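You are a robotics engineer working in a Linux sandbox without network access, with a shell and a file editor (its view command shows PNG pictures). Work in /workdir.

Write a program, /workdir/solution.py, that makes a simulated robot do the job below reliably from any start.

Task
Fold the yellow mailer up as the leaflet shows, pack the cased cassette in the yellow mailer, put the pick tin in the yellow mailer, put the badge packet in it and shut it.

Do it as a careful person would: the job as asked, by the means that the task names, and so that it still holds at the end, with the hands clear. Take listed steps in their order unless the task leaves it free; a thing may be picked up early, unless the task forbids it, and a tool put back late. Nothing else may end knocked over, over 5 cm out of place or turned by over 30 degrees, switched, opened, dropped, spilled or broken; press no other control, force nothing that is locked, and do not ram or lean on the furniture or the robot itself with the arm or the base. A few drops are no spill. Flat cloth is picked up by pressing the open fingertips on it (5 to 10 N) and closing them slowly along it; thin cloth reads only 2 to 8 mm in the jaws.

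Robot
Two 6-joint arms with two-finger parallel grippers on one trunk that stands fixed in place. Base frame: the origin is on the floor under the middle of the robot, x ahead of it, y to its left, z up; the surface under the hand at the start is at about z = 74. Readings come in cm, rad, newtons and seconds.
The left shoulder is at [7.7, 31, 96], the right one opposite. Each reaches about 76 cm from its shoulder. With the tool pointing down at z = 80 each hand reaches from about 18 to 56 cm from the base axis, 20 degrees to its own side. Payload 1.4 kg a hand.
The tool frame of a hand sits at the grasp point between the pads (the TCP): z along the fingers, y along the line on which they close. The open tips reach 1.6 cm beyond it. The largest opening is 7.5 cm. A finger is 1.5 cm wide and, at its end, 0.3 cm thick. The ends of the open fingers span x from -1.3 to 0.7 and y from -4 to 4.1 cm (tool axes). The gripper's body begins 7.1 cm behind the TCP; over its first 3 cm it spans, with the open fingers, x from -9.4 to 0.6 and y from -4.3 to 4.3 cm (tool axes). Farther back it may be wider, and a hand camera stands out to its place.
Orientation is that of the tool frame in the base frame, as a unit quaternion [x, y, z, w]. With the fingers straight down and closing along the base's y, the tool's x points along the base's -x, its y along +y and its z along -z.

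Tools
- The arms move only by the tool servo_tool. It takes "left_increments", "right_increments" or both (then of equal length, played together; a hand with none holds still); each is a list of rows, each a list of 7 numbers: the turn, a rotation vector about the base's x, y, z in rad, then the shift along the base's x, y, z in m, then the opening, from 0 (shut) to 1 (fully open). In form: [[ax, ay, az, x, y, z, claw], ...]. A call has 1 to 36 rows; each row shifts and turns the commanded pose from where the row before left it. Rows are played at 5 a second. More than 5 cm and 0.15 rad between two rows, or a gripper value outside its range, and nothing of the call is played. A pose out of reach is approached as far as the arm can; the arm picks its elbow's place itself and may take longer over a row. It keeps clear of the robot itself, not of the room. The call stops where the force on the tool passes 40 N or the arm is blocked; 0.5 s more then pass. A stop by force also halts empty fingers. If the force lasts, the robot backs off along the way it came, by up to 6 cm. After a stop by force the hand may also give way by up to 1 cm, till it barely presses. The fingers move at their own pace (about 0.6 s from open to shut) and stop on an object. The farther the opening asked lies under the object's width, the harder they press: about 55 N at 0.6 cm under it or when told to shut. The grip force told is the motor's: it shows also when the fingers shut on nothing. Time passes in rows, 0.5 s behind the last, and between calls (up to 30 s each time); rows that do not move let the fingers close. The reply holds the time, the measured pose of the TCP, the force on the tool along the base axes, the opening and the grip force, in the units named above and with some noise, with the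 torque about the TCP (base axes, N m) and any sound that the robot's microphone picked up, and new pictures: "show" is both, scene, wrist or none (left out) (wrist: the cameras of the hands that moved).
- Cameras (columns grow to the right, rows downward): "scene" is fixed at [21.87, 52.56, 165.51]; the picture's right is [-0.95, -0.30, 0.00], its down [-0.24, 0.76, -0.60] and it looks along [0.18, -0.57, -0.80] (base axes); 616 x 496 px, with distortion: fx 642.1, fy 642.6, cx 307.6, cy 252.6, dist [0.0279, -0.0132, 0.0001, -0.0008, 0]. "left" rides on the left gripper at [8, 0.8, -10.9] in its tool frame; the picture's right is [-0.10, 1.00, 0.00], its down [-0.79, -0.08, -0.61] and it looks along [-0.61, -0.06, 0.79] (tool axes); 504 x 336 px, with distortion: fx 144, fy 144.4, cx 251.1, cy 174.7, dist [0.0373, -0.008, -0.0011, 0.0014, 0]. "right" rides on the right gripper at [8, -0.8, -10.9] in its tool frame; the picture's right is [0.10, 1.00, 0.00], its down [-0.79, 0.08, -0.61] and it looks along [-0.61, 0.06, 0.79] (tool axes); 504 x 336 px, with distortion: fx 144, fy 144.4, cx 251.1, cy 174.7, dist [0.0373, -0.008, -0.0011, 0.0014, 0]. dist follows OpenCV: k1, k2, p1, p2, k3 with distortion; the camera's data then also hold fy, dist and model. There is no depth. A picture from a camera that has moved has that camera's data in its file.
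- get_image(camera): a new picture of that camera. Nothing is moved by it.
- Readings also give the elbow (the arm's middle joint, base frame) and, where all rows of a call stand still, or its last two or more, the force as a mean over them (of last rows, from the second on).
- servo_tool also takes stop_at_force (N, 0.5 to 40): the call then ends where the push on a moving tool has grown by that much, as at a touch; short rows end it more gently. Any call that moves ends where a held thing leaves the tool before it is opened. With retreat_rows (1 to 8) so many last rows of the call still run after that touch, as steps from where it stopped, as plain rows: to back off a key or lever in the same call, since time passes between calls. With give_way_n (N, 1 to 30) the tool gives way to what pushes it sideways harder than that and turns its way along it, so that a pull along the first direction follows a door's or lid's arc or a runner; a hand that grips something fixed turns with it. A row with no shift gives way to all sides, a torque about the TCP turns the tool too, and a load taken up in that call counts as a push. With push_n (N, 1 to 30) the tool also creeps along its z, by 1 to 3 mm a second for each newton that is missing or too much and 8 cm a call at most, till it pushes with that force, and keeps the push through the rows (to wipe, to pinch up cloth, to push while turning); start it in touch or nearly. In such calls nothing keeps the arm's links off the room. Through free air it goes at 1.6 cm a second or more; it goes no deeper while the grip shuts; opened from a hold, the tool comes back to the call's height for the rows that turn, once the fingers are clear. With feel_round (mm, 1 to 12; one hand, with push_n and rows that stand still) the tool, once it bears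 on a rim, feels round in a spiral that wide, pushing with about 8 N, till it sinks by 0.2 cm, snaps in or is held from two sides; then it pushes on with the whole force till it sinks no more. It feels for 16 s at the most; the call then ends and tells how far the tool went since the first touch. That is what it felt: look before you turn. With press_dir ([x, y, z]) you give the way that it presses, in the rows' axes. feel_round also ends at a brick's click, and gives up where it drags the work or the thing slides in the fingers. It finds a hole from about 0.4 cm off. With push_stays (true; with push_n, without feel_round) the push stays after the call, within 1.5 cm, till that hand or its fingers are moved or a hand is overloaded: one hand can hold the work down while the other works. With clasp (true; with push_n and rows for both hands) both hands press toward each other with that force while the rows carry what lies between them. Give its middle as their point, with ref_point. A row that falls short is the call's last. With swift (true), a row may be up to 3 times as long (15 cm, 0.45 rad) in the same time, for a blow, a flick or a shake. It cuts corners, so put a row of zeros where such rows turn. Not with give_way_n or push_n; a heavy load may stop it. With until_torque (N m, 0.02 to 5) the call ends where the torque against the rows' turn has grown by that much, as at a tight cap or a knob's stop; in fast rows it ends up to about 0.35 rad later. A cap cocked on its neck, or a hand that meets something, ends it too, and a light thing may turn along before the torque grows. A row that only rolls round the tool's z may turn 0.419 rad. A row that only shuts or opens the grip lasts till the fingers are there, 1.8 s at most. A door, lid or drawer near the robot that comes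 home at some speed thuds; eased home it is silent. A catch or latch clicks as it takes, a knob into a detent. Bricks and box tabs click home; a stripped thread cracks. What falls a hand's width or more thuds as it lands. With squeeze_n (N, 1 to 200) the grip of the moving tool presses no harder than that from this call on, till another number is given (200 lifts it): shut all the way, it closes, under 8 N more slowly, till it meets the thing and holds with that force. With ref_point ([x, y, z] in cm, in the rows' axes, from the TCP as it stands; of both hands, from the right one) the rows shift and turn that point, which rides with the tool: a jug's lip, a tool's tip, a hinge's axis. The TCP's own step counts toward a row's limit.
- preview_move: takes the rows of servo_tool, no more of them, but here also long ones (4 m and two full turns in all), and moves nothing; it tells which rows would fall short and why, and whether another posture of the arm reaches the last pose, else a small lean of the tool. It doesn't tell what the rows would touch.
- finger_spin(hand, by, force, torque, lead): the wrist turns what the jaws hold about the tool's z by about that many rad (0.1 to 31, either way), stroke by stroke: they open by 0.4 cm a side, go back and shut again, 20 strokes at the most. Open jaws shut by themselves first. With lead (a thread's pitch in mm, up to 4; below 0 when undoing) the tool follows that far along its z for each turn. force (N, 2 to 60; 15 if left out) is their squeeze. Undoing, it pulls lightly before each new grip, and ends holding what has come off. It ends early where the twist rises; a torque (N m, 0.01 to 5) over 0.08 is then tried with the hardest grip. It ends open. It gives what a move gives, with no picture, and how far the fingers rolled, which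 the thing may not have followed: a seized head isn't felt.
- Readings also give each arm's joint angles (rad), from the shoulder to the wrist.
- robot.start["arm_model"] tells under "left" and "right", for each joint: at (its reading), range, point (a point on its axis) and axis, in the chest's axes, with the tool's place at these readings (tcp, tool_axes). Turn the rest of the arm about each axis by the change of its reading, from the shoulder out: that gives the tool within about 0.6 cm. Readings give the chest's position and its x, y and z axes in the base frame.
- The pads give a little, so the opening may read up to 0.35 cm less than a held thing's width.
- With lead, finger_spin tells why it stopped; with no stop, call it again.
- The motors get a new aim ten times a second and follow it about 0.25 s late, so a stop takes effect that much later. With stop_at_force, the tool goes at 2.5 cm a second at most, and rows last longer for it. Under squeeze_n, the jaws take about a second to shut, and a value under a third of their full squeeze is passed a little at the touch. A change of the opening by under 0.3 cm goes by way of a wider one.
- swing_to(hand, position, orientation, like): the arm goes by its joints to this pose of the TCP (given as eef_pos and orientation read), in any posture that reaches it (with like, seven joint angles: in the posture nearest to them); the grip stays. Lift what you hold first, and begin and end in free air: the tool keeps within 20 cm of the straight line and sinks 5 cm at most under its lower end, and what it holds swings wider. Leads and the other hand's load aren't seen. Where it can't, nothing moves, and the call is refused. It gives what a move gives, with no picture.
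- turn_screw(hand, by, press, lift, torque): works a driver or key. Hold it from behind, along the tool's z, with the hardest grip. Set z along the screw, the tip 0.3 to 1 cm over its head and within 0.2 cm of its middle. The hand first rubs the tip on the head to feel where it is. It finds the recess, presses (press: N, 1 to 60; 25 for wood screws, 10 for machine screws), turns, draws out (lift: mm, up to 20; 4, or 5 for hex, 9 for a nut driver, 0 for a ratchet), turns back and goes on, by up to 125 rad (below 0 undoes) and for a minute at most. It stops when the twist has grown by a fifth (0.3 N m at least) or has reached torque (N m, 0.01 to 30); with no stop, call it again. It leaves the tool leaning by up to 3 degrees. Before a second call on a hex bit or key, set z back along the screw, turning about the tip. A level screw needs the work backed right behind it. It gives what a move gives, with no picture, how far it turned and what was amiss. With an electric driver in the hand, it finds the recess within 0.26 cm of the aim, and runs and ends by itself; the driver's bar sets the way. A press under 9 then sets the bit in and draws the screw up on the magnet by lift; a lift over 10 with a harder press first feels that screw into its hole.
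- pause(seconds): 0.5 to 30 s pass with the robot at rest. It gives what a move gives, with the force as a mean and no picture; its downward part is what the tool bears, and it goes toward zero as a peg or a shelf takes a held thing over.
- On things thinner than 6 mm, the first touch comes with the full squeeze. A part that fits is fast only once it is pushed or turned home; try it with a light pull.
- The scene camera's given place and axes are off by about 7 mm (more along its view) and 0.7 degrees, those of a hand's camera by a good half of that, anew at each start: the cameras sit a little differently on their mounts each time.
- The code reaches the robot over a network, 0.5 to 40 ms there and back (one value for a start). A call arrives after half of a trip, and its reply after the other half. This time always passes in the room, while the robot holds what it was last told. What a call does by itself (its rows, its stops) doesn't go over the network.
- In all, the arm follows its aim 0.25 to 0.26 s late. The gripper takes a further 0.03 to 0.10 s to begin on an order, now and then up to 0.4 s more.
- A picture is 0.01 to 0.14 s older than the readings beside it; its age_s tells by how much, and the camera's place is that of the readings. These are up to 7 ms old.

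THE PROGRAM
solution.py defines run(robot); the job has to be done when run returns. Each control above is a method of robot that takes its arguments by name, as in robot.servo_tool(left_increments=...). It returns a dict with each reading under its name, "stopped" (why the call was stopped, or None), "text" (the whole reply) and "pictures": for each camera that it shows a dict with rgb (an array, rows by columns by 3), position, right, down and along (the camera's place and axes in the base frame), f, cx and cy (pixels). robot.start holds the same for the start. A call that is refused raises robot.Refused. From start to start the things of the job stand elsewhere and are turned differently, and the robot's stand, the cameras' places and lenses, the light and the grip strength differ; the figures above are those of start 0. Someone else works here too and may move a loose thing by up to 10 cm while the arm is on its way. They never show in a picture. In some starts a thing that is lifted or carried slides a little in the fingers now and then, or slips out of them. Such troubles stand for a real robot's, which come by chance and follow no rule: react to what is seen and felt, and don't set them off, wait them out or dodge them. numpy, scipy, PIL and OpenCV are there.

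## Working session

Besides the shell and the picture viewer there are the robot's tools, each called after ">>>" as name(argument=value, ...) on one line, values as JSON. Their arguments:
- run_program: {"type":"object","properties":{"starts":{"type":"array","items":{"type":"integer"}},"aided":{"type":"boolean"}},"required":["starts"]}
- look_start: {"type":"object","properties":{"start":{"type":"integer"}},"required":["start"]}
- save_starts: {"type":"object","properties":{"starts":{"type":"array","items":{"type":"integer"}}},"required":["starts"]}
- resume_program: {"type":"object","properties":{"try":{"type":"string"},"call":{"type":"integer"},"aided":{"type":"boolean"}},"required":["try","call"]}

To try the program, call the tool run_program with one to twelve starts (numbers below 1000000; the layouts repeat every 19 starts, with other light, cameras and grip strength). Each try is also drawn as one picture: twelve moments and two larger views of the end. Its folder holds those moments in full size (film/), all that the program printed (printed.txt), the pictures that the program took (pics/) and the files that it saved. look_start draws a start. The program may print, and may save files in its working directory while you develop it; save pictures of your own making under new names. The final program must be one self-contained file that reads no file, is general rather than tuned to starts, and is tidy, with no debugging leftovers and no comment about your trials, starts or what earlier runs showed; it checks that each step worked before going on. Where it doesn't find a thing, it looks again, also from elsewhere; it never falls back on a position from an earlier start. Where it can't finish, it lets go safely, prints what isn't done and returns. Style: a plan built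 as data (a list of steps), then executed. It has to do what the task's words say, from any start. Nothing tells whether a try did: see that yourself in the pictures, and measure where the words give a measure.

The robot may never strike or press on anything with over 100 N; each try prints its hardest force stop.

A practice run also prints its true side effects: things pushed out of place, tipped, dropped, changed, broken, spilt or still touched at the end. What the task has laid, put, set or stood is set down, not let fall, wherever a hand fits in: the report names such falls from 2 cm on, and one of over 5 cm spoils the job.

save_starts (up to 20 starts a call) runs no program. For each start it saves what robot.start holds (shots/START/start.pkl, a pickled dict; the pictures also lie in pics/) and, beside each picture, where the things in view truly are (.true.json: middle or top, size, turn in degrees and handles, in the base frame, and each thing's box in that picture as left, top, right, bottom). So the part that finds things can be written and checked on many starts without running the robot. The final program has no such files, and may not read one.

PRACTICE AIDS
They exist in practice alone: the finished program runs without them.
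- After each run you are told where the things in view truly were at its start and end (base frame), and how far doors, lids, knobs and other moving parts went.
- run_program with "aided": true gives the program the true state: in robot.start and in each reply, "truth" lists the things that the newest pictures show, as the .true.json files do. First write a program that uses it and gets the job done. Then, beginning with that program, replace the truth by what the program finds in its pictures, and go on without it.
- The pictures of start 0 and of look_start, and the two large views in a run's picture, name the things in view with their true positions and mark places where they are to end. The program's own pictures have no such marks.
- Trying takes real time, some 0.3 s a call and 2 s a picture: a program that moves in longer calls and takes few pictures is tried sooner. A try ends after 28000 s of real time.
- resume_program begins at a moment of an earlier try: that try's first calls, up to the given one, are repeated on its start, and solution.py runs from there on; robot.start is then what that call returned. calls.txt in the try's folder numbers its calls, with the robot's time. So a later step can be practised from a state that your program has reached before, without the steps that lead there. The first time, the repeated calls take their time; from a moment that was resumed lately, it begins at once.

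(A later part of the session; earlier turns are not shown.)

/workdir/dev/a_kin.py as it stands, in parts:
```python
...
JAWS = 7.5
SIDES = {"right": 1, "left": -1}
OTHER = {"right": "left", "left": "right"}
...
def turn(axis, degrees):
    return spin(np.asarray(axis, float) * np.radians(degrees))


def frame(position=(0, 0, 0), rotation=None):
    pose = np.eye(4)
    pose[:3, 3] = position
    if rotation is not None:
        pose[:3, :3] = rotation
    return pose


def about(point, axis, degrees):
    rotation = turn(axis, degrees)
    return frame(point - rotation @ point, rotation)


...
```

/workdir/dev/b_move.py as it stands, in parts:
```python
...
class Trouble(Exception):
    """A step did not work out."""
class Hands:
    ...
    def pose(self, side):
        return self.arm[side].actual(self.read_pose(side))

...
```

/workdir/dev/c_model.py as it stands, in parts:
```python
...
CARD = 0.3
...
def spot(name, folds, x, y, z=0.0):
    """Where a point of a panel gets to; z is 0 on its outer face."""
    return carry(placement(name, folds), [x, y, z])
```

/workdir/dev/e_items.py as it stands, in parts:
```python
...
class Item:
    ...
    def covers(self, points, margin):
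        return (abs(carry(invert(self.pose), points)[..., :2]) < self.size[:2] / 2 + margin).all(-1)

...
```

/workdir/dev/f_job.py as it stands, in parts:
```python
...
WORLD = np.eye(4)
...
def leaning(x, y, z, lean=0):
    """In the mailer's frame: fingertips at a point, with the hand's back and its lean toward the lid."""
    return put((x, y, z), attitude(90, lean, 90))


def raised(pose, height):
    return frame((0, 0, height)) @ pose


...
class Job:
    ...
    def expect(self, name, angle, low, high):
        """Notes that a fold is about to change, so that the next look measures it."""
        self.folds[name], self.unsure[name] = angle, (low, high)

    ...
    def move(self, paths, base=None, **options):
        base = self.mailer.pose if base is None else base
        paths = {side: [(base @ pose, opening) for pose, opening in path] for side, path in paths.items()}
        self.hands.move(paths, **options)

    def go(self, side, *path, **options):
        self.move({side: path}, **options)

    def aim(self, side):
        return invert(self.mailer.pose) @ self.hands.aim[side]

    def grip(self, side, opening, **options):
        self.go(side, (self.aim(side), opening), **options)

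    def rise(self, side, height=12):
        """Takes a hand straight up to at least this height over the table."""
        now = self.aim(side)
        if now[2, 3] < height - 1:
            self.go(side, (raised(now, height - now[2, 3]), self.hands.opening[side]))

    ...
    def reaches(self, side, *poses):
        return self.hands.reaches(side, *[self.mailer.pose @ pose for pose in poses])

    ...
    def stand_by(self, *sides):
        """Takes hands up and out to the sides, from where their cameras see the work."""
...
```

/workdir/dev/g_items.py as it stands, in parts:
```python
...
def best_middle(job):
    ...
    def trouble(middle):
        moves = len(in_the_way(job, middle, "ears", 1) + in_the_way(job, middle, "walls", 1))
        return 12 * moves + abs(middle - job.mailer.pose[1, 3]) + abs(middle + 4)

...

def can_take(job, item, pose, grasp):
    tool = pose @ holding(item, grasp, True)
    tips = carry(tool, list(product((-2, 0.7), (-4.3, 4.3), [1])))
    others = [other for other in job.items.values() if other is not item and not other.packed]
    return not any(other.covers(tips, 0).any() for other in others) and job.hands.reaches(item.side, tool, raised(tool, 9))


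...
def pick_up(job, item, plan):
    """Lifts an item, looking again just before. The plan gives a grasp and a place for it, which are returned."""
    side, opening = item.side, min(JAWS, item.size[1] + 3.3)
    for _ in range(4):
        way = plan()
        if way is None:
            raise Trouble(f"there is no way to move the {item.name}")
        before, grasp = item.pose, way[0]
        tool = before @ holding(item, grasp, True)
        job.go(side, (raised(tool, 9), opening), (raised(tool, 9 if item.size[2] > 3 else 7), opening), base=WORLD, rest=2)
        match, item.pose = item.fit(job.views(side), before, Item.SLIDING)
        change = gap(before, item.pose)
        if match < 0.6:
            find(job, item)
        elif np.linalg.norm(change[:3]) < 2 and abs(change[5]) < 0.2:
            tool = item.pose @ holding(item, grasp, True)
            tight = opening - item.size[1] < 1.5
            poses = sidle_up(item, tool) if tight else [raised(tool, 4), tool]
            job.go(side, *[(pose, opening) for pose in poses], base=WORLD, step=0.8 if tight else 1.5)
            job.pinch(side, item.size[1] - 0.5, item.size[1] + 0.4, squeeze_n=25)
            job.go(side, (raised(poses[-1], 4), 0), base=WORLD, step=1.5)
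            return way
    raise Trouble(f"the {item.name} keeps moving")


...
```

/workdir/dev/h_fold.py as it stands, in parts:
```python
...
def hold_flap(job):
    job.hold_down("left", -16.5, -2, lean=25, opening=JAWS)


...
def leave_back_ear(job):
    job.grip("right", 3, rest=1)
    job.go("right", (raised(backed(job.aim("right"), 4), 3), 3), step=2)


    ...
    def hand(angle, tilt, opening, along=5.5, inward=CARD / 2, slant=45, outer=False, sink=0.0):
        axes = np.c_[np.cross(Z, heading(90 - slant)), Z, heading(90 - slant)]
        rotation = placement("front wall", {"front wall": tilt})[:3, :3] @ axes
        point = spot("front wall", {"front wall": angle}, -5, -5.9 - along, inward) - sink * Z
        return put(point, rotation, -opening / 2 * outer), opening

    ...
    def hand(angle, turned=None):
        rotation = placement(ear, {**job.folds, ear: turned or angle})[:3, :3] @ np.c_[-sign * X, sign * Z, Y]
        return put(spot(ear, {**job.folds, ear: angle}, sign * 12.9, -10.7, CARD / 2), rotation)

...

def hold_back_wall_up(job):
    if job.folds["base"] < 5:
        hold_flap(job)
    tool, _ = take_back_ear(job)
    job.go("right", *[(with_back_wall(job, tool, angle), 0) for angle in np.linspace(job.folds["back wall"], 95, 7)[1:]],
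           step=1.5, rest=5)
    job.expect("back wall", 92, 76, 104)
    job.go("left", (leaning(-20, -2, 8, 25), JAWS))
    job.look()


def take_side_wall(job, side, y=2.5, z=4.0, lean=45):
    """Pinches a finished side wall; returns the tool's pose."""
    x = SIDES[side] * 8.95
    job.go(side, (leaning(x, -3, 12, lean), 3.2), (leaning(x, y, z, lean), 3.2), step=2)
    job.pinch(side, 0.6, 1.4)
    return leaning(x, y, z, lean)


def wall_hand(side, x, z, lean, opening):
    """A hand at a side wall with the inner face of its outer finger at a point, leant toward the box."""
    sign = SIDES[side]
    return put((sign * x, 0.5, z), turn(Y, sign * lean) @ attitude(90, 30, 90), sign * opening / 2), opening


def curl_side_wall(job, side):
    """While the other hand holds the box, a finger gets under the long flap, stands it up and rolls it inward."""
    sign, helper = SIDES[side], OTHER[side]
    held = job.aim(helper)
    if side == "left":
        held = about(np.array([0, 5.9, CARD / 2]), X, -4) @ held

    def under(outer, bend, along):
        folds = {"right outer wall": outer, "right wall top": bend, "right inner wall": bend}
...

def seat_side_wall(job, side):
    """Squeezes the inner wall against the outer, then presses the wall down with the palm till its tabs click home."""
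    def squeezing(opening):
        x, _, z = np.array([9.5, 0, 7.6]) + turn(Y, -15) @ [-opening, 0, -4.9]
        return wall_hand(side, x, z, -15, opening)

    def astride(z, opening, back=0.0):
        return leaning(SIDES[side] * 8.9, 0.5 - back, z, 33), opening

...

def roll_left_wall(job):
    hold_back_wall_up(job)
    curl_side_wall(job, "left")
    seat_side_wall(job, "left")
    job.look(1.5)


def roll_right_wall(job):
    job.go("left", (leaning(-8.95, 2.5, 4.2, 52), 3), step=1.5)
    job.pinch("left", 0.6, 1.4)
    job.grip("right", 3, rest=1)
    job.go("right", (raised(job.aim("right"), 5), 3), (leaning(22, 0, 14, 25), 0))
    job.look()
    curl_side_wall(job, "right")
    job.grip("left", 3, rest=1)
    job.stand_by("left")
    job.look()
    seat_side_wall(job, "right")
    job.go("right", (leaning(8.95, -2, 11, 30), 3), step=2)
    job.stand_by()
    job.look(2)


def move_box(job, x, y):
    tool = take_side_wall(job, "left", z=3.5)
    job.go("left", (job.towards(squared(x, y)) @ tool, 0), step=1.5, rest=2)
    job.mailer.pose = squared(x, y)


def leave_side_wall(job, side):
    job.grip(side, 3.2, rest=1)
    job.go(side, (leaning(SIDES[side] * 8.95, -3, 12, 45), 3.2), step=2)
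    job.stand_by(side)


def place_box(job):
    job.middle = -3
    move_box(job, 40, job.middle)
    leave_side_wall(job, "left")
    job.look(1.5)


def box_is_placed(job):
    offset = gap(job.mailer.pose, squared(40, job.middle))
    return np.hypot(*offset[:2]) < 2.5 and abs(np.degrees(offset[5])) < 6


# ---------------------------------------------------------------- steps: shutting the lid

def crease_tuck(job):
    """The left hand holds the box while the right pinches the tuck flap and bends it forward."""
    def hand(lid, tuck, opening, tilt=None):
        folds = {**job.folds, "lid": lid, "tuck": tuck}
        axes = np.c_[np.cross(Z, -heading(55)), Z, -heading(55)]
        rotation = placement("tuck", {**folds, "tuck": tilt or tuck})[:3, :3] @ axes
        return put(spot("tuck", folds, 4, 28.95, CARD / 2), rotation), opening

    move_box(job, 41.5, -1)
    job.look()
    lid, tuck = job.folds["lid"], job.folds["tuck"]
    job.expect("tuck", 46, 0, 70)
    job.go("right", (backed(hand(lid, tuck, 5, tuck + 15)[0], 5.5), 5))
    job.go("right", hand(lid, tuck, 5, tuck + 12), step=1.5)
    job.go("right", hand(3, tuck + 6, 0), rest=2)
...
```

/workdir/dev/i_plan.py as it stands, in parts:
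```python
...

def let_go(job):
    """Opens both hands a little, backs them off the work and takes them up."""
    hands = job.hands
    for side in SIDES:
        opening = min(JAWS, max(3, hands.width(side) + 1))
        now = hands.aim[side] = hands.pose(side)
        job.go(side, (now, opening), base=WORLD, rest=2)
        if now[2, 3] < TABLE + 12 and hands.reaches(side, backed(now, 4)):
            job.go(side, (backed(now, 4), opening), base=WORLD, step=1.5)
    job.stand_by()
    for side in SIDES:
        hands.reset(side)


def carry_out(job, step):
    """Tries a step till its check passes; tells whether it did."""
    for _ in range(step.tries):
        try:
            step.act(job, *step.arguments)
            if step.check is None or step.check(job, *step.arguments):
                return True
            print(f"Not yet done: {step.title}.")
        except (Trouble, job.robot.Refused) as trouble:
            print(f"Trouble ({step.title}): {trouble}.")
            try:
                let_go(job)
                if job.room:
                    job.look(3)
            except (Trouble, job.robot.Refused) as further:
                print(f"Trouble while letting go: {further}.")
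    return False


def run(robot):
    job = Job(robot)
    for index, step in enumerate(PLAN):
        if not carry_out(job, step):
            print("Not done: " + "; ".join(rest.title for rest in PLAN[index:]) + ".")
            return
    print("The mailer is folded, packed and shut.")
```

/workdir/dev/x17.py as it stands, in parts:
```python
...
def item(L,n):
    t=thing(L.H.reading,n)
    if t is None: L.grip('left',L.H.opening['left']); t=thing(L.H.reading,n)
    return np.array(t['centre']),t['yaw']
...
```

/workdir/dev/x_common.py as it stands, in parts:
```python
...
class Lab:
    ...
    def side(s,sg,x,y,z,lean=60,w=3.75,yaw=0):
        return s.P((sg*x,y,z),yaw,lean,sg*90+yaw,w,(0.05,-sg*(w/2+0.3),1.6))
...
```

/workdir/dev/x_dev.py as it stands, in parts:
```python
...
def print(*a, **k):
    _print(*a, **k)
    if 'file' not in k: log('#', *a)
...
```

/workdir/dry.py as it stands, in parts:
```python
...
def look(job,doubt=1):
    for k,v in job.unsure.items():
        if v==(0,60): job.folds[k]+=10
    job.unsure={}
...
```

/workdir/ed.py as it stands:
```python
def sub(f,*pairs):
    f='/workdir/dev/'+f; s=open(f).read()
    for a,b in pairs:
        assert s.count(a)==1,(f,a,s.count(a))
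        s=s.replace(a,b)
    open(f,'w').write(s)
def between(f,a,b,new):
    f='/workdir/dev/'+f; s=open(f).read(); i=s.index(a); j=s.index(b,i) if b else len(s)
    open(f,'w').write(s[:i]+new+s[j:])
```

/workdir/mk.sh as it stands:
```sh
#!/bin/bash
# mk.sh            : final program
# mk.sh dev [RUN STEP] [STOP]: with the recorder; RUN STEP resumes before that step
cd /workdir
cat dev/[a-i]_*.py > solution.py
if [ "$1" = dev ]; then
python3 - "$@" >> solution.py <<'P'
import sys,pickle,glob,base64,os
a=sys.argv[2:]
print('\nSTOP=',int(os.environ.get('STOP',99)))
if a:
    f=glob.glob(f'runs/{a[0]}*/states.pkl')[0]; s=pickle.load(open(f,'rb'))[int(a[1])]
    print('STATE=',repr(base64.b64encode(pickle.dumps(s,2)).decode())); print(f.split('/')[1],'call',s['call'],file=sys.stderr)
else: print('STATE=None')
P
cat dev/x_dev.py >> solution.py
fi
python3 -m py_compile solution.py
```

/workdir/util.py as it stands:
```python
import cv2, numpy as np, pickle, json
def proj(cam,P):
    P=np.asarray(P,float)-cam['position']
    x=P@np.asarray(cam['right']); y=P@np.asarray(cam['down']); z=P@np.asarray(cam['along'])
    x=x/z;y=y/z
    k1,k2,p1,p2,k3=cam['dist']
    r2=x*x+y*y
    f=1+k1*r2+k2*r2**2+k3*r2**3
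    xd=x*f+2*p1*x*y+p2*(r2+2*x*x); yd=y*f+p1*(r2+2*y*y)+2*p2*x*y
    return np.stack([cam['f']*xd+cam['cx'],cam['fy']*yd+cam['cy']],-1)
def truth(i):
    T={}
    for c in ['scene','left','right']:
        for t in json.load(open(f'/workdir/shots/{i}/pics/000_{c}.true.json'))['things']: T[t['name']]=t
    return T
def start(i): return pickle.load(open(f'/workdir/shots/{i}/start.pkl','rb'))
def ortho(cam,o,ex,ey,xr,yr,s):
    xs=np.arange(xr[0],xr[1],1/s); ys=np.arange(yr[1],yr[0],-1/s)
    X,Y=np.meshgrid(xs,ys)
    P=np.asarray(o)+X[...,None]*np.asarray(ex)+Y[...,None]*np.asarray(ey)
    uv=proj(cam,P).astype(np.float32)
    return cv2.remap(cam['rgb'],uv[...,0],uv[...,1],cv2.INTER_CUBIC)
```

View /workdir/v.png

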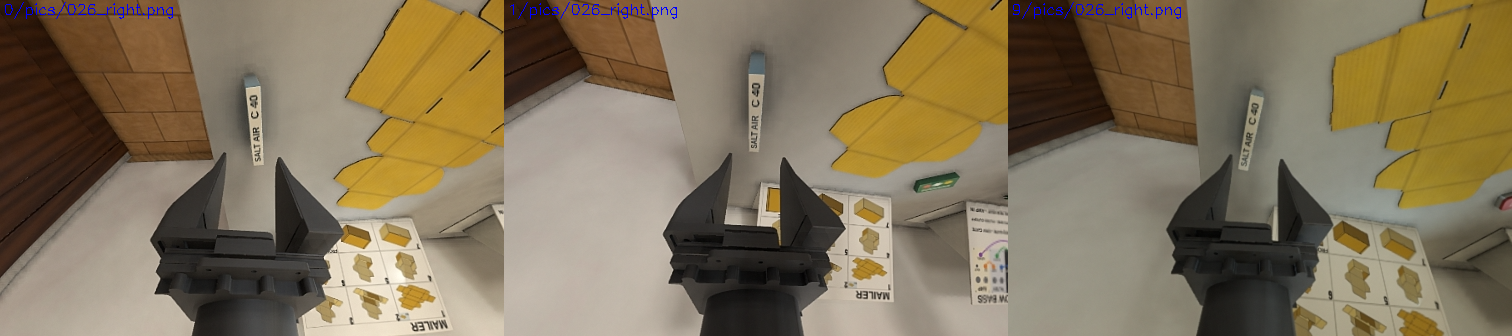

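```bash
cd /workdir && python3 - <<'E'
from ed import *
sub('g_items.py',
("""        job.go(side, (raised(tool, 9), opening), (raised(tool, 9 if item.size[2] > 3 else 7), opening), base=WORLD, rest=2)
""","""        # A standing item shows its colour only from the side.
        aside = 6 * before[:3, 1] * np.sign(before[1, 1]) * (item.size[2] > 3)
        job.go(side, (frame(aside + 7 * Z) @ tool, opening), base=WORLD, rest=2)
"""),
("else [raised(tool, 4), tool]","else [raised(tool, 4.5), tool]"))
between('h_fold.py','def curl_side_wall','def seat_side_wall','''def lift_side_wall(job, side, held):
    """The other hand rolls the box, so that a finger gets under the long flap and stands it up."""
    sign, helper = SIDES[side], OTHER[side]

    def under(outer, bend, along):
        folds = {"right outer wall": outer, "right wall top": bend, "right inner wall": bend}
        return wall_hand(side, *spot("right inner wall", folds, 17.32 + along, 0)[::2], min(55, 38 + outer / 2.5), 0)

    rolled = about(np.array([-sign * 9.32, 0, 0]), Y, -sign * 9) @ held
    job.move({helper: [(rolled, 0)], side: [wall_hand(side, 26.5, 9, 25, 0)]}, step=2)
    job.go(side, wall_hand(side, 26, 1.3, 32, 0), wall_hand(side, 24, 1.2, 40, 0), wall_hand(side, 21.8, 1.4, 46, 0), step=1.5)
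    job.move({helper: [(held, 0)], side: [under(25, 4, 3.2)]}, step=1)
    job.go(side, *[under(angle, angle / 8, 2.8) for angle in (40, 55, 70, 85)], step=1.5)
    job.folds.update({f"{side} wall top": 6, f"{side} inner wall": 5})
    job.expect(f"{side} outer wall", 84, 0, 100)
    job.look()
    if job.folds[f"{side} outer wall"] < 65:
        raise Trouble(f"the {side} wall did not come up")


def curl_side_wall(job, side, held):
    """One finger rolls the long flap inward and down while the other stays outside the wall."""
    def over(angle, radius, lean, opening, ahead=0.0):
        x, _, z = np.array([9.32, 0, 7.46]) + turn(Y, -angle) @ [-ahead, 0, radius]
        return wall_hand(side, x, z, lean, opening)

    if job.folds[f"{side} wall top"] + job.folds[f"{side} inner wall"] < 45:
        lift_side_wall(job, side, held)
        job.go(side, over(10, 3.4, 55, 3), over(20, 3.5, 52, 5.5), over(45, 3.8, 42, 6.2, 0.4), step=1.2)
    else:
        job.go(side, wall_hand(side, 19, 15, 40, 6.4))
        job.go(side, *[wall_hand(side, *place, 6.4) for place in ((14, 12, 52), (12, 9.5, 55), (7, 10, 45))], step=1.2)
    job.go(side, over(70, 4.1, 28, 6.4, 0.5), over(95, 4.5, 14, 6.4, 0.5), over(120, 5.0, 0, 5.8, 0.4),
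           over(138, 5.8, -10, 5.6, 0.3), step=1)
    job.folds.update({f"{side} outer wall": 90, f"{side} wall top": 95, f"{side} inner wall": 42})


''')
between('h_fold.py','def roll_left_wall','def move_box','''def leave_side_wall(job, side):
    """Opens the fingers and draws them out, tipped away from the other hand."""
    sign = SIDES[side]
    tipped = about(np.array([sign * 8.95, 0, 6.5]), Y, sign * 14) @ job.aim(side)
    job.grip(side, 3.2, rest=1)
    job.go(side, (tipped, 3.2), (frame((sign * 1.5, -2, 7)) @ tipped, 3.2), step=2)
    job.stand_by(side)


def roll_left_wall(job):
    hold_back_wall_up(job)
    curl_side_wall(job, "left", about(np.array([0, 5.9, CARD / 2]), X, -4) @ job.aim("right"))
    seat_side_wall(job, "left")
    leave_side_wall(job, "left")
    leave_back_ear(job)
    job.stand_by("right")
    job.expect("back wall", 85, 30, 95)
    job.look(1.5)


def roll_right_wall(job):
    curl_side_wall(job, "right", take_side_wall(job, "left", z=4.2, lean=52))
    leave_side_wall(job, "left")
    job.look()
    seat_side_wall(job, "right")
    leave_side_wall(job, "right")
    job.look(2)


def wall_is_rolled(job, side):
    return min(job.folds[f"{side} outer wall"], job.folds["back wall"]) > 76


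''')
between('h_fold.py','def leave_side_wall(job, side):\n    job.grip','def place_box','')
sub('h_fold.py',
("""def hold_back_wall_up(job):
    if job.folds["base"] < 5:
        hold_flap(job)
""","""def hold_back_wall_up(job):
    if job.folds["base"] < 5 and job.folds["left outer wall"] < 15:
        hold_flap(job)
"""),
("""    job.go("left", (leaning(-20, -2, 8, 25), JAWS))
""","""    job.rise("left", 9)
"""),
("def roll_left_wall(job):","def roll_left_wall(job, _):"),
("def roll_right_wall(job):","def roll_right_wall(job, _):"))
s=open('dev/h_fold.py').read()
i=s.index('def roll_left_wall'); j=s.index('def wall_is_rolled')
s=s[:i]+'''def roll_wall(job, side):
    """Rolls a side wall in over the ears. The first needs the back wall held up, the second is held by the first."""
    if side == "left":
        hold_back_wall_up(job)
        curl_side_wall(job, side, about(np.array([0, 5.9, CARD / 2]), X, -4) @ job.aim("right"))
    else:
        curl_side_wall(job, side, take_side_wall(job, "left", z=4.2, lean=52))
        leave_side_wall(job, "left")
        job.look()
    seat_side_wall(job, side)
    leave_side_wall(job, side)
    if side == "left":
        leave_back_ear(job)
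        job.stand_by("right")
    job.expect("back wall", 85, 30, 95)
    job.look(2)


'''+s[j:]
open('dev/h_fold.py','w').write(s)
between('i_plan.py','Step = ','def let_go','''# A step's "springs" name the folds that move if it has to let go midway: likely angle, least and most.
Step = namedtuple("Step", "title act check arguments springs tries", defaults=(None, (), {}, 4))

BACK = {"back wall": (25, 0, 70)}


def sprung_wall(side):
    return {f"{side} outer wall": (48, 0, 92), f"{side} wall top": (45, 0, 92), f"{side} inner wall": (35, 0, 100)}


PLAN = [
    Step("find the mailer and the things to pack", survey),
    Step("make room for folding", make_room, has_room, ("ears",), tries=6),
    Step("square the blank up", square_up, is_square, tries=6),
    Step("fold the left back ear", fold_back_ear, back_ear_stands, ("left",), {"left back ear": (45, 0, 120)}),
    Step("fold the right back ear", fold_back_ear, back_ear_stands, ("right",), {"right back ear": (45, 0, 120)}),
    Step("make room for rolling the walls", make_room, has_room, ("walls",)),
    Step("crease the back wall", crease_back_wall, back_wall_stays, (18, 38.5), BACK),
    Step("crease the front wall", crease_front_wall, front_wall_is_creased, (), {"front wall": (15, 0, 50)}),
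    Step("bend the back wall further", crease_back_wall, back_wall_stays, (33, 40), BACK),
    Step("raise the back wall halfway", crease_back_wall, back_wall_stays, (44, 41), BACK),
    Step("stand the front wall up", stand_front_wall, front_wall_stands, (), {"front wall": (60, 0, 120)}),
    Step("fold the right front ear in", fold_front_ear, front_ear_stands, ("right",), {"right front ear": (45, -20, 130)}),
    Step("fold the left front ear in", fold_front_ear, front_ear_stands, ("left",), {"left front ear": (45, -20, 130)}),
    Step("roll the left wall in", roll_wall, wall_is_rolled, ("left",), {"back wall": (45, 20, 95), **sprung_wall("left")}),
    Step("roll the right wall in", roll_wall, wall_is_rolled, ("right",), sprung_wall("right")),
    Step("set the box in the middle", place_box, box_is_placed),
    Step("pack the cased cassette", pack, is_packed, ("cased cassette", 0), tries=6),
    Step("pack the pick tin", pack, is_packed, ("pick tin", 3.2), tries=6),
    Step("pack the badge packet", pack, is_packed, ("badge packet", -3.1), tries=6),
    Step("crease the tuck flap", crease_tuck, tuck_is_creased, (), {"lid": (0, -10, 20), "tuck": (25, 0, 70)}),
    Step("fold the lid's wings in", enter_wings, wings_are_in),
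    Step("shut the lid", shut_lid, lid_is_shut, (), {"lid": (45, 10, 100), "tuck": (50, 20, 100)}),
]


''')
between('i_plan.py','def carry_out','def run(','''def recover(job, step):
    """After trouble: lets go and sees how things now stand; tells whether that worked."""
    try:
        let_go(job)
        if job.room:
            for name, limits in step.springs.items():
                if name not in job.mailer.locked:
                    job.expect(name, *limits)
            job.look(3)
        return True
    except (Trouble, job.robot.Refused) as trouble:
        print(f"Trouble while letting go: {trouble}.")
        return False


def carry_out(job, step):
    """Tries a step till its check passes; tells whether it did."""
    for _ in range(step.tries):
        try:
            step.act(job, *step.arguments)
            seen = True
        except (Trouble, job.robot.Refused) as trouble:
            print(f"Trouble ({step.title}): {trouble}.")
            seen = recover(job, step) and step.check is not None
        if seen and (step.check is None or step.check(job, *step.arguments)):
            return True
        print(f"Not yet done: {step.title}.")
    return False


''')
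E
(python3 dry.py 1 8 > o1.txt & python3 dry.py 3 16 > o2.txt; wait); cat o1.txt o2.txt | sed 's/\. / /g; s/\.\]/]/g; s/  */ /g; s/19:room r 1..//; s/ lean / L/g' | cut -c1-330; ./mk.sh dev
```

```text
1 x 31.5 1118 mid 2 2s [cassette [ 44 -31]->[ 39 -32] L0] [cassette [ 39 -32]->[ 51 -27] L0] FAIL 16 the right hand cannot reach [ 56 -26 87] [('pack', 275), ('pick_up', 192)] 
8 x 31.0 1643 mid 4 3s [cassette [ 57 -31]->[ 38 -32] L30] [tin [58 32]->[59 33] L15] [cassette [ 39 -32]->[ 49 -27] L0] 
3 x 17.5 1554 mid -12 1s [tin [40 9]->[46 20] L0] [cassette [ 37 -48]->[ 45 -43] L0] 14:plate l 0.5
16 x 31.0 1494 mid -8 8s [tin [47 17]->[39 24] L0] 
```

```bash
cd /workdir && python3 - <<'E'
from ed import *
sub('g_items.py',
("""        # A standing item shows its colour only from the side.
        aside = 6 * before[:3, 1] * np.sign(before[1, 1]) * (item.size[2] > 3)
        job.go(side, (frame(aside + 7 * Z) @ tool, opening), base=WORLD, rest=2)
""","""        job.go(side, (hovering(item, tool), opening), base=WORLD, rest=2)
"""),
("""def can_take(""","""def hovering(item, tool):
    \"\"\"Where the hand takes its last look; a standing item shows its colour only from the side.\"\"\"
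    return frame(7 * Z + 6 * tool[:3, 1] * np.sign(tool[1, 1]) * (item.size[2] > 3)) @ tool


def can_take("""),
("""    return not any(other.covers(tips, 0).any() for other in others) and job.hands.reaches(item.side, tool, raised(tool, 9))
""","""    return (not any(other.covers(tips, 0).any() for other in others)
            and job.hands.reaches(item.side, tool, raised(tool, 9), hovering(item, tool)))
"""),
("return 12 * moves + abs(middle - job.mailer.pose[1, 3]) + abs(middle + 4)","return 10 * moves + abs(middle - job.mailer.pose[1, 3]) / 2 + (middle + 4) ** 2 / 4"))
E
(python3 dry.py 0 1 2 3 4 5 6 7 8 9 > o1.txt & python3 dry.py 10 11 12 13 14 15 16 17 18 > o2.txt; wait); cat o1.txt o2.txt | sed 's/\. / /g; s/\.\]/]/g; s/  */ /g; s/19:room r 1..//; s/ lean / L/g; s/\[\(.\)[a-z]* \[[-0-9 ]*\]->/[\1/g' | cut -c1-330; ./mk.sh dev
```

```text
0 x 19.5 1600 mid -6 1s [c[ 36 -39] L0] [c[ 51 -36] L0] [t[48 21] L40] 14:plate l 0.5
1 x 31.5 1574 mid 2 2s [c[ 39 -32] L0] [c[ 51 -27] L0] 
2 x 29.0 1676 mid -6 2s [c[ 35 -41] L15] [t[39 26] L0] [c[ 48 -38] L0] [p[60 21] L48] 14:plate l 0.5
3 x 17.5 1594 mid -6 2s [p[52 24] L0] [t[53 13] L0] 14:plate l 0.5
4 x 18.0 1638 mid -6 3s [c[ 35 -39] L15] [p[51 27] L0] [t[60 32] L30] [c[ 51 -37] L0] 14:plate l 0.5
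5 x 21.0 1551 mid -6 1s [p[51 26] L0] [c[ 52 -36] L0] 14:plate l 0.5
6 x 17.5 1617 mid -4 2s [c[ 32 -37] L15] [t[27 24] L0] [c[ 49 -36] L0] 14:plate l 0.5
7 x 25.5 1594 mid -6 2s [t[36 26] L0] [p[58 20] L0] 14:plate l 0.5
8 x 31.0 1641 mid 4 3s [c[ 38 -32] L30] [t[59 33] L15] [c[ 49 -27] L0] 
9 x 25.5 1543 mid -8 3s [p[31 23] L0] [t[59 10] L30] 14:plate l 0.5
10 x 17.0 1600 mid 2 8s [c[ 33 -30] L0] [p[34 33] L0] [c[ 49 -28] L0] 14:plate l 0.5
11 x 21.5 1647 mid -4 6s [c[ 36 -36] L0] [t[43 27] L0] [p[30 26] L0] [c[ 55 -36] L15] 14:plate l 0.5
12 x 21.0 1573 mid -2 1s [c[ 30 -33] L0] [c[ 54 -31] L0] 14:plate l 0.5
13 x 18.0 1589 mid 0 1s [t[55 21] L0] [p[24 32] L20] 14:plate l 0.5
14 x 29.5 1574 mid 0 1s [p[59 26] L15] [t[51 21] L48] 
15 x 20.0 1580 mid 2 10s [p[54 22] L0] [t[60 26] L30] 14:plate l 0.5
16 x 31.0 1495 mid -6 9s [t[37 26] L0] 
17 x 18.5 1582 mid 0 2s [p[52 30] L0] [t[55 20] L20] 14:plate l 0.5
18 x 16.0 1570 mid -4 2s [t[25 26] L0] [p[56 15] L15] 14:plate l 0.5
```

>>> run_program(starts=[20,21,29], aided=true)

```text
start 20: the program ran to its end; ended at 129 s after 167 calls; force stops 0; side effects: none; picture: runs/072_start20/film.png
truly, at the start (base frame, cm): yellow mailer middle [42.7, 8.6, 74.1], turned -105.0 degrees; cased cassette middle [43.9, -31.1, 77.4], turned 5.0 degrees; yellow mailer inside top [43.1, 8.5, 74.3], turned -105.0 degrees; pick tin middle [57.3, 37.4, 74.8], turned 33.0 degrees; badge packet middle [36.1, 37.6, 74.8], turned -1.0 degrees; yellow mailer right front ear middle [30.7, -0.3, 74.1], turned to -0.0 degrees (shut 90.0, open 0.0); yellow mailer left front ear middle [36.6, 22.3, 74.1], turned to -0.0 degrees (shut 90.0, open 0.0); yellow mailer right outer wall middle [39.5, -3.9, 74.1],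 turned to -0.0 degrees (shut 90.0, open 0.0); yellow mailer front wall middle [33.5, 11.0, 74.1], turned to -0.0 degrees (shut 90.0, open 0.0); yellow mailer right wall top middle [38.5, -7.8, 74.1], turned to 0.0 degrees (shut 90.0, open 0.0); yellow mailer right inner wall middle [37.5, -11.6, 74.1], turned to 0.0 degrees (shut 90.0, open 0.0); yellow mailer left outer wall middle [46.0, 21.2, 74.1], turned to -0.0 degrees (shut 90.0, open 0.0); yellow mailer left wall top middle [47.0, 25.1, 74.1], turned to 0.0 degrees (shut 90.0, open 0.0); yellow mailer left inner wall middle [48.0, 28.9, 74.1], turned to 0.0 degrees (shut 90.0, open 0.0); yellow mailer right back ear middle [48.9, -5.0, 74.1], turned to 0.0 degrees (shut 90.0, open 0.0); purple plug middle [43.4, 46.1, 74.6], turned 0.0 degrees
truly, at the end (base frame, cm): yellow mailer middle [42.7, 8.6, 74.1], turned -105.0 degrees; cased cassette middle [43.9, -31.1, 77.4], turned 5.0 degrees; yellow mailer inside top [43.1, 8.5, 74.3], turned -105.0 degrees; pick tin middle [57.3, 37.4, 74.8], turned 33.0 degrees; badge packet middle [36.1, 37.6, 74.8], turned -1.0 degrees; yellow mailer left front ear middle [36.6, 22.3, 74.1], turned to -0.0 degrees (shut 90.0, open 0.0); yellow mailer right inner wall middle [37.5, -11.6, 74.1], turned to 0.0 degrees (shut 90.0, open 0.0); yellow mailer left outer wall middle [46.0, 21.2, 74.1], turned to -0.0 degrees (shut 90.0, open 0.0); yellow mailer front wall middle [33.5, 11.0, 74.1], turned to -0.0 degrees (shut 90.0, open 0.0); yellow mailer left wall top middle [47.0, 25.1, 74.1], turned to 0.0 degrees (shut 90.0, open 0.0); yellow mailer right wall top middle [38.5, -7.8, 74.1], turned to 0.0 degrees (shut 90.0, open 0.0); yellow mailer left inner wall middle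 [48.0, 28.9, 74.1], turned to 0.0 degrees (shut 90.0, open 0.0); yellow mailer right outer wall middle [39.5, -3.9, 74.1], turned to -0.0 degrees (shut 90.0, open 0.0); yellow mailer right front ear middle [30.7, -0.3, 74.1], turned to -0.0 degrees (shut 90.0, open 0.0); yellow mailer left back ear middle [54.8, 17.5, 74.1], turned to 0.0 degrees (shut 90.0, open 0.0); yellow mailer right back ear middle [48.9, -5.0, 74.1], turned to 0.0 degrees (shut 90.0, open 0.0)
truly, parts that move: yellow mailer right front ear turns from 90 (shut) to 0 (open) degrees: -0 at the start, -0 to -0 on the way, -0 at the end; yellow mailer left front ear turns from 90 (shut) to 0 (open) degrees: -0 at the start, -0 to -0 on the way, -0 at the end; yellow mailer right outer wall turns from 90 (shut) to 0 (open) degrees: -0 at the start, -0 to -0 on the way, -0 at the end; yellow mailer front wall turns from 90 (shut) to 0 (open) degrees: -0 at the start, -0 to -0 on the way, -0 at the end; yellow mailer right wall top turns from 90 (shut) to 0 (open) degrees: 0 at the start, 0 to 0 on the way, 0 at the end; yellow mailer right inner wall turns from 90 (shut) to 0 (open) degrees: 0 at the start, 0 to 0 on the way, 0 at the end; yellow mailer left outer wall turns from 90 (shut) to 0 (open) degrees: -0 at the start, -0 to -0 on the way, -0 at the end; yellow mailer left wall top turns from 90 (shut) to 0 (open) degrees: 0 at the start, 0 to 0 on the way, 0 at the end
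Trouble (make room for folding): the cased cassette keeps moving.
Not yet done: make room for folding.
Trouble (make room for folding): the cased cassette keeps moving.
Not yet done: make room for folding.
Trouble (make room for folding): the cased cassette keeps moving.
Not yet done: make room for folding.
Trouble (make room for folding): the cased cassette keeps moving.
Not yet done: make room for folding.
Trouble (make room for folding): the cased cassette keeps moving.
Not yet done: make room for folding.
Trouble (make room for folding): the cased cassette keeps moving.
Not yet done: make room for folding.
FAILED at 1 make room for folding t 129.2

start 21: the program ran to its end; ended at 216 s after 213 calls; force stops 0; side effects: none; picture: runs/072_start21/film.png
truly, at the start (base frame, cm): yellow mailer middle [39.2, -10.0, 74.1], turned -94.0 degrees; cased cassette middle [56.4, -41.2, 77.4], turned 9.0 degrees; yellow mailer inside top [39.6, -10.0, 74.3], turned -94.0 degrees; pick tin middle [47.0, 20.6, 74.8], turned 130.0 degrees; badge packet middle [68.9, 9.6, 74.8], turned -46.0 degrees; yellow mailer right outer wall middle [38.2, -23.0, 74.1], turned to -0.0 degrees (shut 90.0, open 0.0); yellow mailer right front ear middle [28.9, -20.9, 74.1], turned to -0.0 degrees (shut 90.0, open 0.0); yellow mailer right wall top middle [37.9, -27.0, 74.1], turned to 0.0 degrees (shut 90.0, open 0.0); yellow mailer front wall middle [29.7, -9.3, 74.1], turned to -0.0 degrees (shut 90.0, open 0.0); yellow mailer right back ear middle [47.7, -22.3, 74.1], turned to 0.0 degrees (shut 90.0, open 0.0); yellow mailer right inner wall middle [37.6, -30.9, 74.1], turned to 0.0 degrees (shut 90.0, open 0.0); yellow mailer back wall middle [48.7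, -10.7, 74.1], turned to -0.0 degrees (shut 90.0, open 0.0); red plug middle [34.4, 37.1, 74.6], turned 0.0 degrees; yellow plug middle [37.4, 36.8, 74.6], turned 0.0 degrees; yellow mailer left front ear middle [30.7, 2.3, 74.1], turned to -0.0 degrees (shut 90.0, open 0.0); yellow mailer left outer wall middle [40.2, 2.9, 74.1], turned to -0.0 degrees (shut 90.0, open 0.0)
truly, at the end (base frame, cm): yellow mailer middle [35.1, -4.5, 74.2], turned -88.0 degrees; cased cassette middle [36.9, -40.0, 77.4], turned 1.0 degrees; yellow mailer inside top [35.5, -4.5, 74.3], turned -88.0 degrees; pick tin middle [59.2, 21.1, 74.8], turned 121.0 degrees; badge packet middle [68.9, 9.6, 74.8], turned -46.0 degrees; yellow mailer left inner wall middle [34.5, 16.4, 74.2], turned to -0.0 degrees (shut 90.0, open 0.0); yellow mailer left wall top middle [34.6, 12.5, 74.2], turned to 0.2 degrees (shut 90.0, open 0.0); yellow mailer right inner wall middle [35.6, -25.4, 74.2], turned to -0.0 degrees (shut 90.0, open 0.0); yellow mailer right wall top middle [35.5, -21.5, 74.2], turned to 0.5 degrees (shut 90.0, open 0.0); yellow mailer left outer wall middle [34.7, 8.5, 74.2], turned to 0.0 degrees (shut 90.0, open 0.0); yellow mailer right outer wall middle [35.4, -17.5, 74.2], turned to 0.0 degrees (shut 90.0, open 0.0); yellow mailer left front ear middle [25.4, 6.9, 74.2], turned to 0.0 degrees (shut 90.0, open 0.0); yellow mailer left back ear middle [44.2, 4.7, 76.8], turned to 89.7 degrees (shut 90.0, open 0.0); yellow mailer right front ear middle [26.0, -16.4, 74.2], turned to 0.1 degrees (shut 90.0, open 0.0); yellow mailer right back ear middle [44.7, -13.3, 76.8], turned to 89.8 degrees (shut 90.0, open 0.0); purple plug middle [43.4, 31.1, 74.6], turned 0.0 degrees
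truly, parts that move: yellow mailer right outer wall turns from 90 (shut) to 0 (open) degrees: -0 at the start, -0 to -0 on the way, 0 at the end; yellow mailer right front ear turns from 90 (shut) to 0 (open) degrees: -0 at the start, -0 to 0.1 on the way, 0.1 at the end; yellow mailer right wall top turns from 90 (shut) to 0 (open) degrees: 0 at the start, 0 to 0.6 on the way, 0.5 at the end; yellow mailer front wall turns from 90 (shut) to 0 (open) degrees: -0 at the start, -0 to 0.1 on the way, 0 at the end; yellow mailer right back ear turns from 90 (shut) to 0 (open) degrees: 0 at the start, 0 to 172 on the way, 89.8 at the end; yellow mailer right inner wall turns from 90 (shut) to 0 (open) degrees: 0 at the start, -0.1 to 0 on the way, -0 at the end; yellow mailer back wall turns from 90 (shut) to 0 (open) degrees: -0 at the start, -0 to -0 on the way, -0 at the end; yellow mailer left front ear turns from 90 (shut) to 0 (open) degrees: -0 at the start, -0 to -0 on the way, 0 at the end
Trouble (make room for rolling the walls): the cased cassette keeps moving.
Not yet done: make room for rolling the walls.
Trouble (make room for rolling the walls): the cased cassette keeps moving.
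Not yet done: make room for rolling the walls.
Trouble (make room for rolling the walls): the cased cassette keeps moving.
Not yet done: make room for rolling the walls.
Trouble (make room for rolling the walls): the cased cassette keeps moving.
Not yet done: make room for rolling the walls.
FAILED at 5 make room for rolling the walls t 216.2

start 29: the program ran to its end; ended at 568 s after 430 calls; force stops 1, the hardest at 40 N; side effects: none; picture: runs/072_start29/film.png
truly, at the start (base frame, cm): yellow mailer middle [27.3, 4.9, 74.1], turned -65.0 degrees; cased cassette middle [43.7, -29.6, 77.4], turned -3.0 degrees; yellow mailer inside top [27.6, 5.1, 74.3], turned -65.0 degrees; pick tin middle [49.7, 34.9, 74.8], turned -50.0 degrees; badge packet middle [34.1, 32.8, 74.8], turned -130.0 degrees; yellow mailer right outer wall middle [32.7, -6.9, 74.1], turned to -0.0 degrees (shut 90.0, open 0.0); yellow mailer right front ear middle [23.6, -9.6, 74.1], turned to -0.0 degrees (shut 90.0, open 0.0); yellow mailer right wall top middle [34.4, -10.5, 74.1], turned to 0.0 degrees (shut 90.0, open 0.0); yellow mailer front wall middle [18.6, 0.9, 74.1], turned to -0.0 degrees (shut 90.0, open 0.0); yellow mailer right inner wall middle [36.1, -14.0, 74.1], turned to 0.0 degrees (shut 90.0, open 0.0); yellow mailer right back ear middle [40.7, -1.7, 74.1], turned to 0.0 degrees (shut 90.0, open 0.0); yellow mailer back wall middle [36.0, 9.0, 74.1], turned to -0.0 degrees (shut 90.0, open 0.0); yellow mailer left back ear middle [30.9, 19.5, 74.1], turned to 0.0 degrees (shut 90.0, open 0.0); yellow mailer left lid wing middle [39.9, 22.8, 74.1], turned to 0.0 degrees (shut 90.0, open 0.0); yellow mailer left wall top middle [20.2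, 20.4, 74.1], turned to 0.0 degrees (shut 90.0, open 0.0); yellow mailer left outer wall middle [21.8, 16.7, 74.1], turned to -0.0 degrees (shut 90.0, open 0.0)
truly, at the end (base frame, cm): yellow mailer middle [36.1, 3.7, 74.1], turned -87.0 degrees; cased cassette middle [48.2, -26.9, 77.4], turned 20.0 degrees; yellow mailer inside top [36.5, 3.7, 74.3], turned -87.0 degrees; pick tin middle [50.8, 34.6, 74.8], turned -19.0 degrees; badge packet middle [29.8, 36.4, 74.8], turned 100.0 degrees; yellow mailer left lid wing middle [41.9, 15.0, 87.2], turned to 0.1 degrees (shut 90.0, open 0.0); yellow mailer right lid wing middle [43.2, -6.8, 87.2], turned to 0.1 degrees (shut 90.0, open 0.0); yellow mailer left wall top middle [35.5, 12.7, 81.5], turned to 89.4 degrees (shut 90.0, open 0.0); yellow mailer right inner wall middle [37.3, -17.2, 74.3], turned to 0.1 degrees (shut 90.0, open 0.0); yellow mailer right front ear middle [33.0, -5.4, 77.9], turned to 91.8 degrees (shut 90.0, open 0.0); yellow mailer right wall top middle [37.1, -13.3, 74.2], turned to 0.3 degrees (shut 90.0, open 0.0); yellow mailer right back ear middle [40.0, -5.0, 77.8], turned to 90.5 degrees (shut 90.0, open 0.0); yellow mailer left outer wall middle [35.5, 13.0, 77.8], turned to 89.6 degrees (shut 90.0, open 0.0); yellow mailer right outer wall middle [36.8, -9.3, 74.2], turned to 0.4 degrees (shut 90.0, open 0.0); yellow mailer left front ear middle [31.9, 12.5, 77.9], turned to 89.5 degrees (shut 90.0, open 0.0); yellow mailer left inner wall middle [35.5, 12.3, 77.9], turned to 90.0 degrees (shut 90.0, open 0.0)
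truly, parts that move: yellow mailer right outer wall turns from 90 (shut) to 0 (open) degrees: -0 at the start, -0.4 to 7.9 on the way, 0.4 at the end; yellow mailer right front ear turns from 90 (shut) to 0 (open) degrees: -0 at the start, -28.9 to 164.5 on the way, 91.8 at the end; yellow mailer right wall top turns from 90 (shut) to 0 (open) degrees: 0 at the start, -0.1 to 0.3 on the way, 0.3 at the end; yellow mailer front wall turns from 90 (shut) to 0 (open) degrees: -0 at the start, -0 to 147.5 on the way, 84.5 at the end; yellow mailer right inner wall turns from 90 (shut) to 0 (open) degrees: 0 at the start, -0.1 to 0.1 on the way, 0.1 at the end; yellow mailer right back ear turns from 90 (shut) to 0 (open) degrees: 0 at the start, 0 to 172 on the way, 90.5 at the end; yellow mailer back wall turns from 90 (shut) to 0 (open) degrees: -0 at the start, -0.1 to 92.3 on the way, 87.7 at the end; yellow mailer left back ear turns from 90 (shut) to 0 (open) degrees: 0 at the start, 0 to 172 on the way, 89.5 at the end
Trouble (make room for folding): the left fingers read 0.0 cm.
Not yet done: make room for folding.
Not yet done: square the blank up.
Trouble (fold the right back ear): the arms stopped in row 7 (right hand): the force on the tool passed its limit at 40 N (the readings are from after the stop); the commanded pose is now the measured one.
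Not yet done: fold the right back ear.
Not yet done: bend the back wall further.
Not yet done: raise the back wall halfway.
Trouble (roll the right wall in): the arms fell short with the left hand.
Not yet done: roll the right wall in.
Trouble (roll the right wall in): the arms fell short with the left hand.
Not yet done: roll the right wall in.
Trouble (roll the right wall in): the arms fell short with the left hand.
Not yet done: roll the right wall in.
Trouble (roll the right wall in): the arms fell short with the left hand.
Not yet done: roll the right wall in.
FAILED at 14 roll the right wall in t 568.4
```

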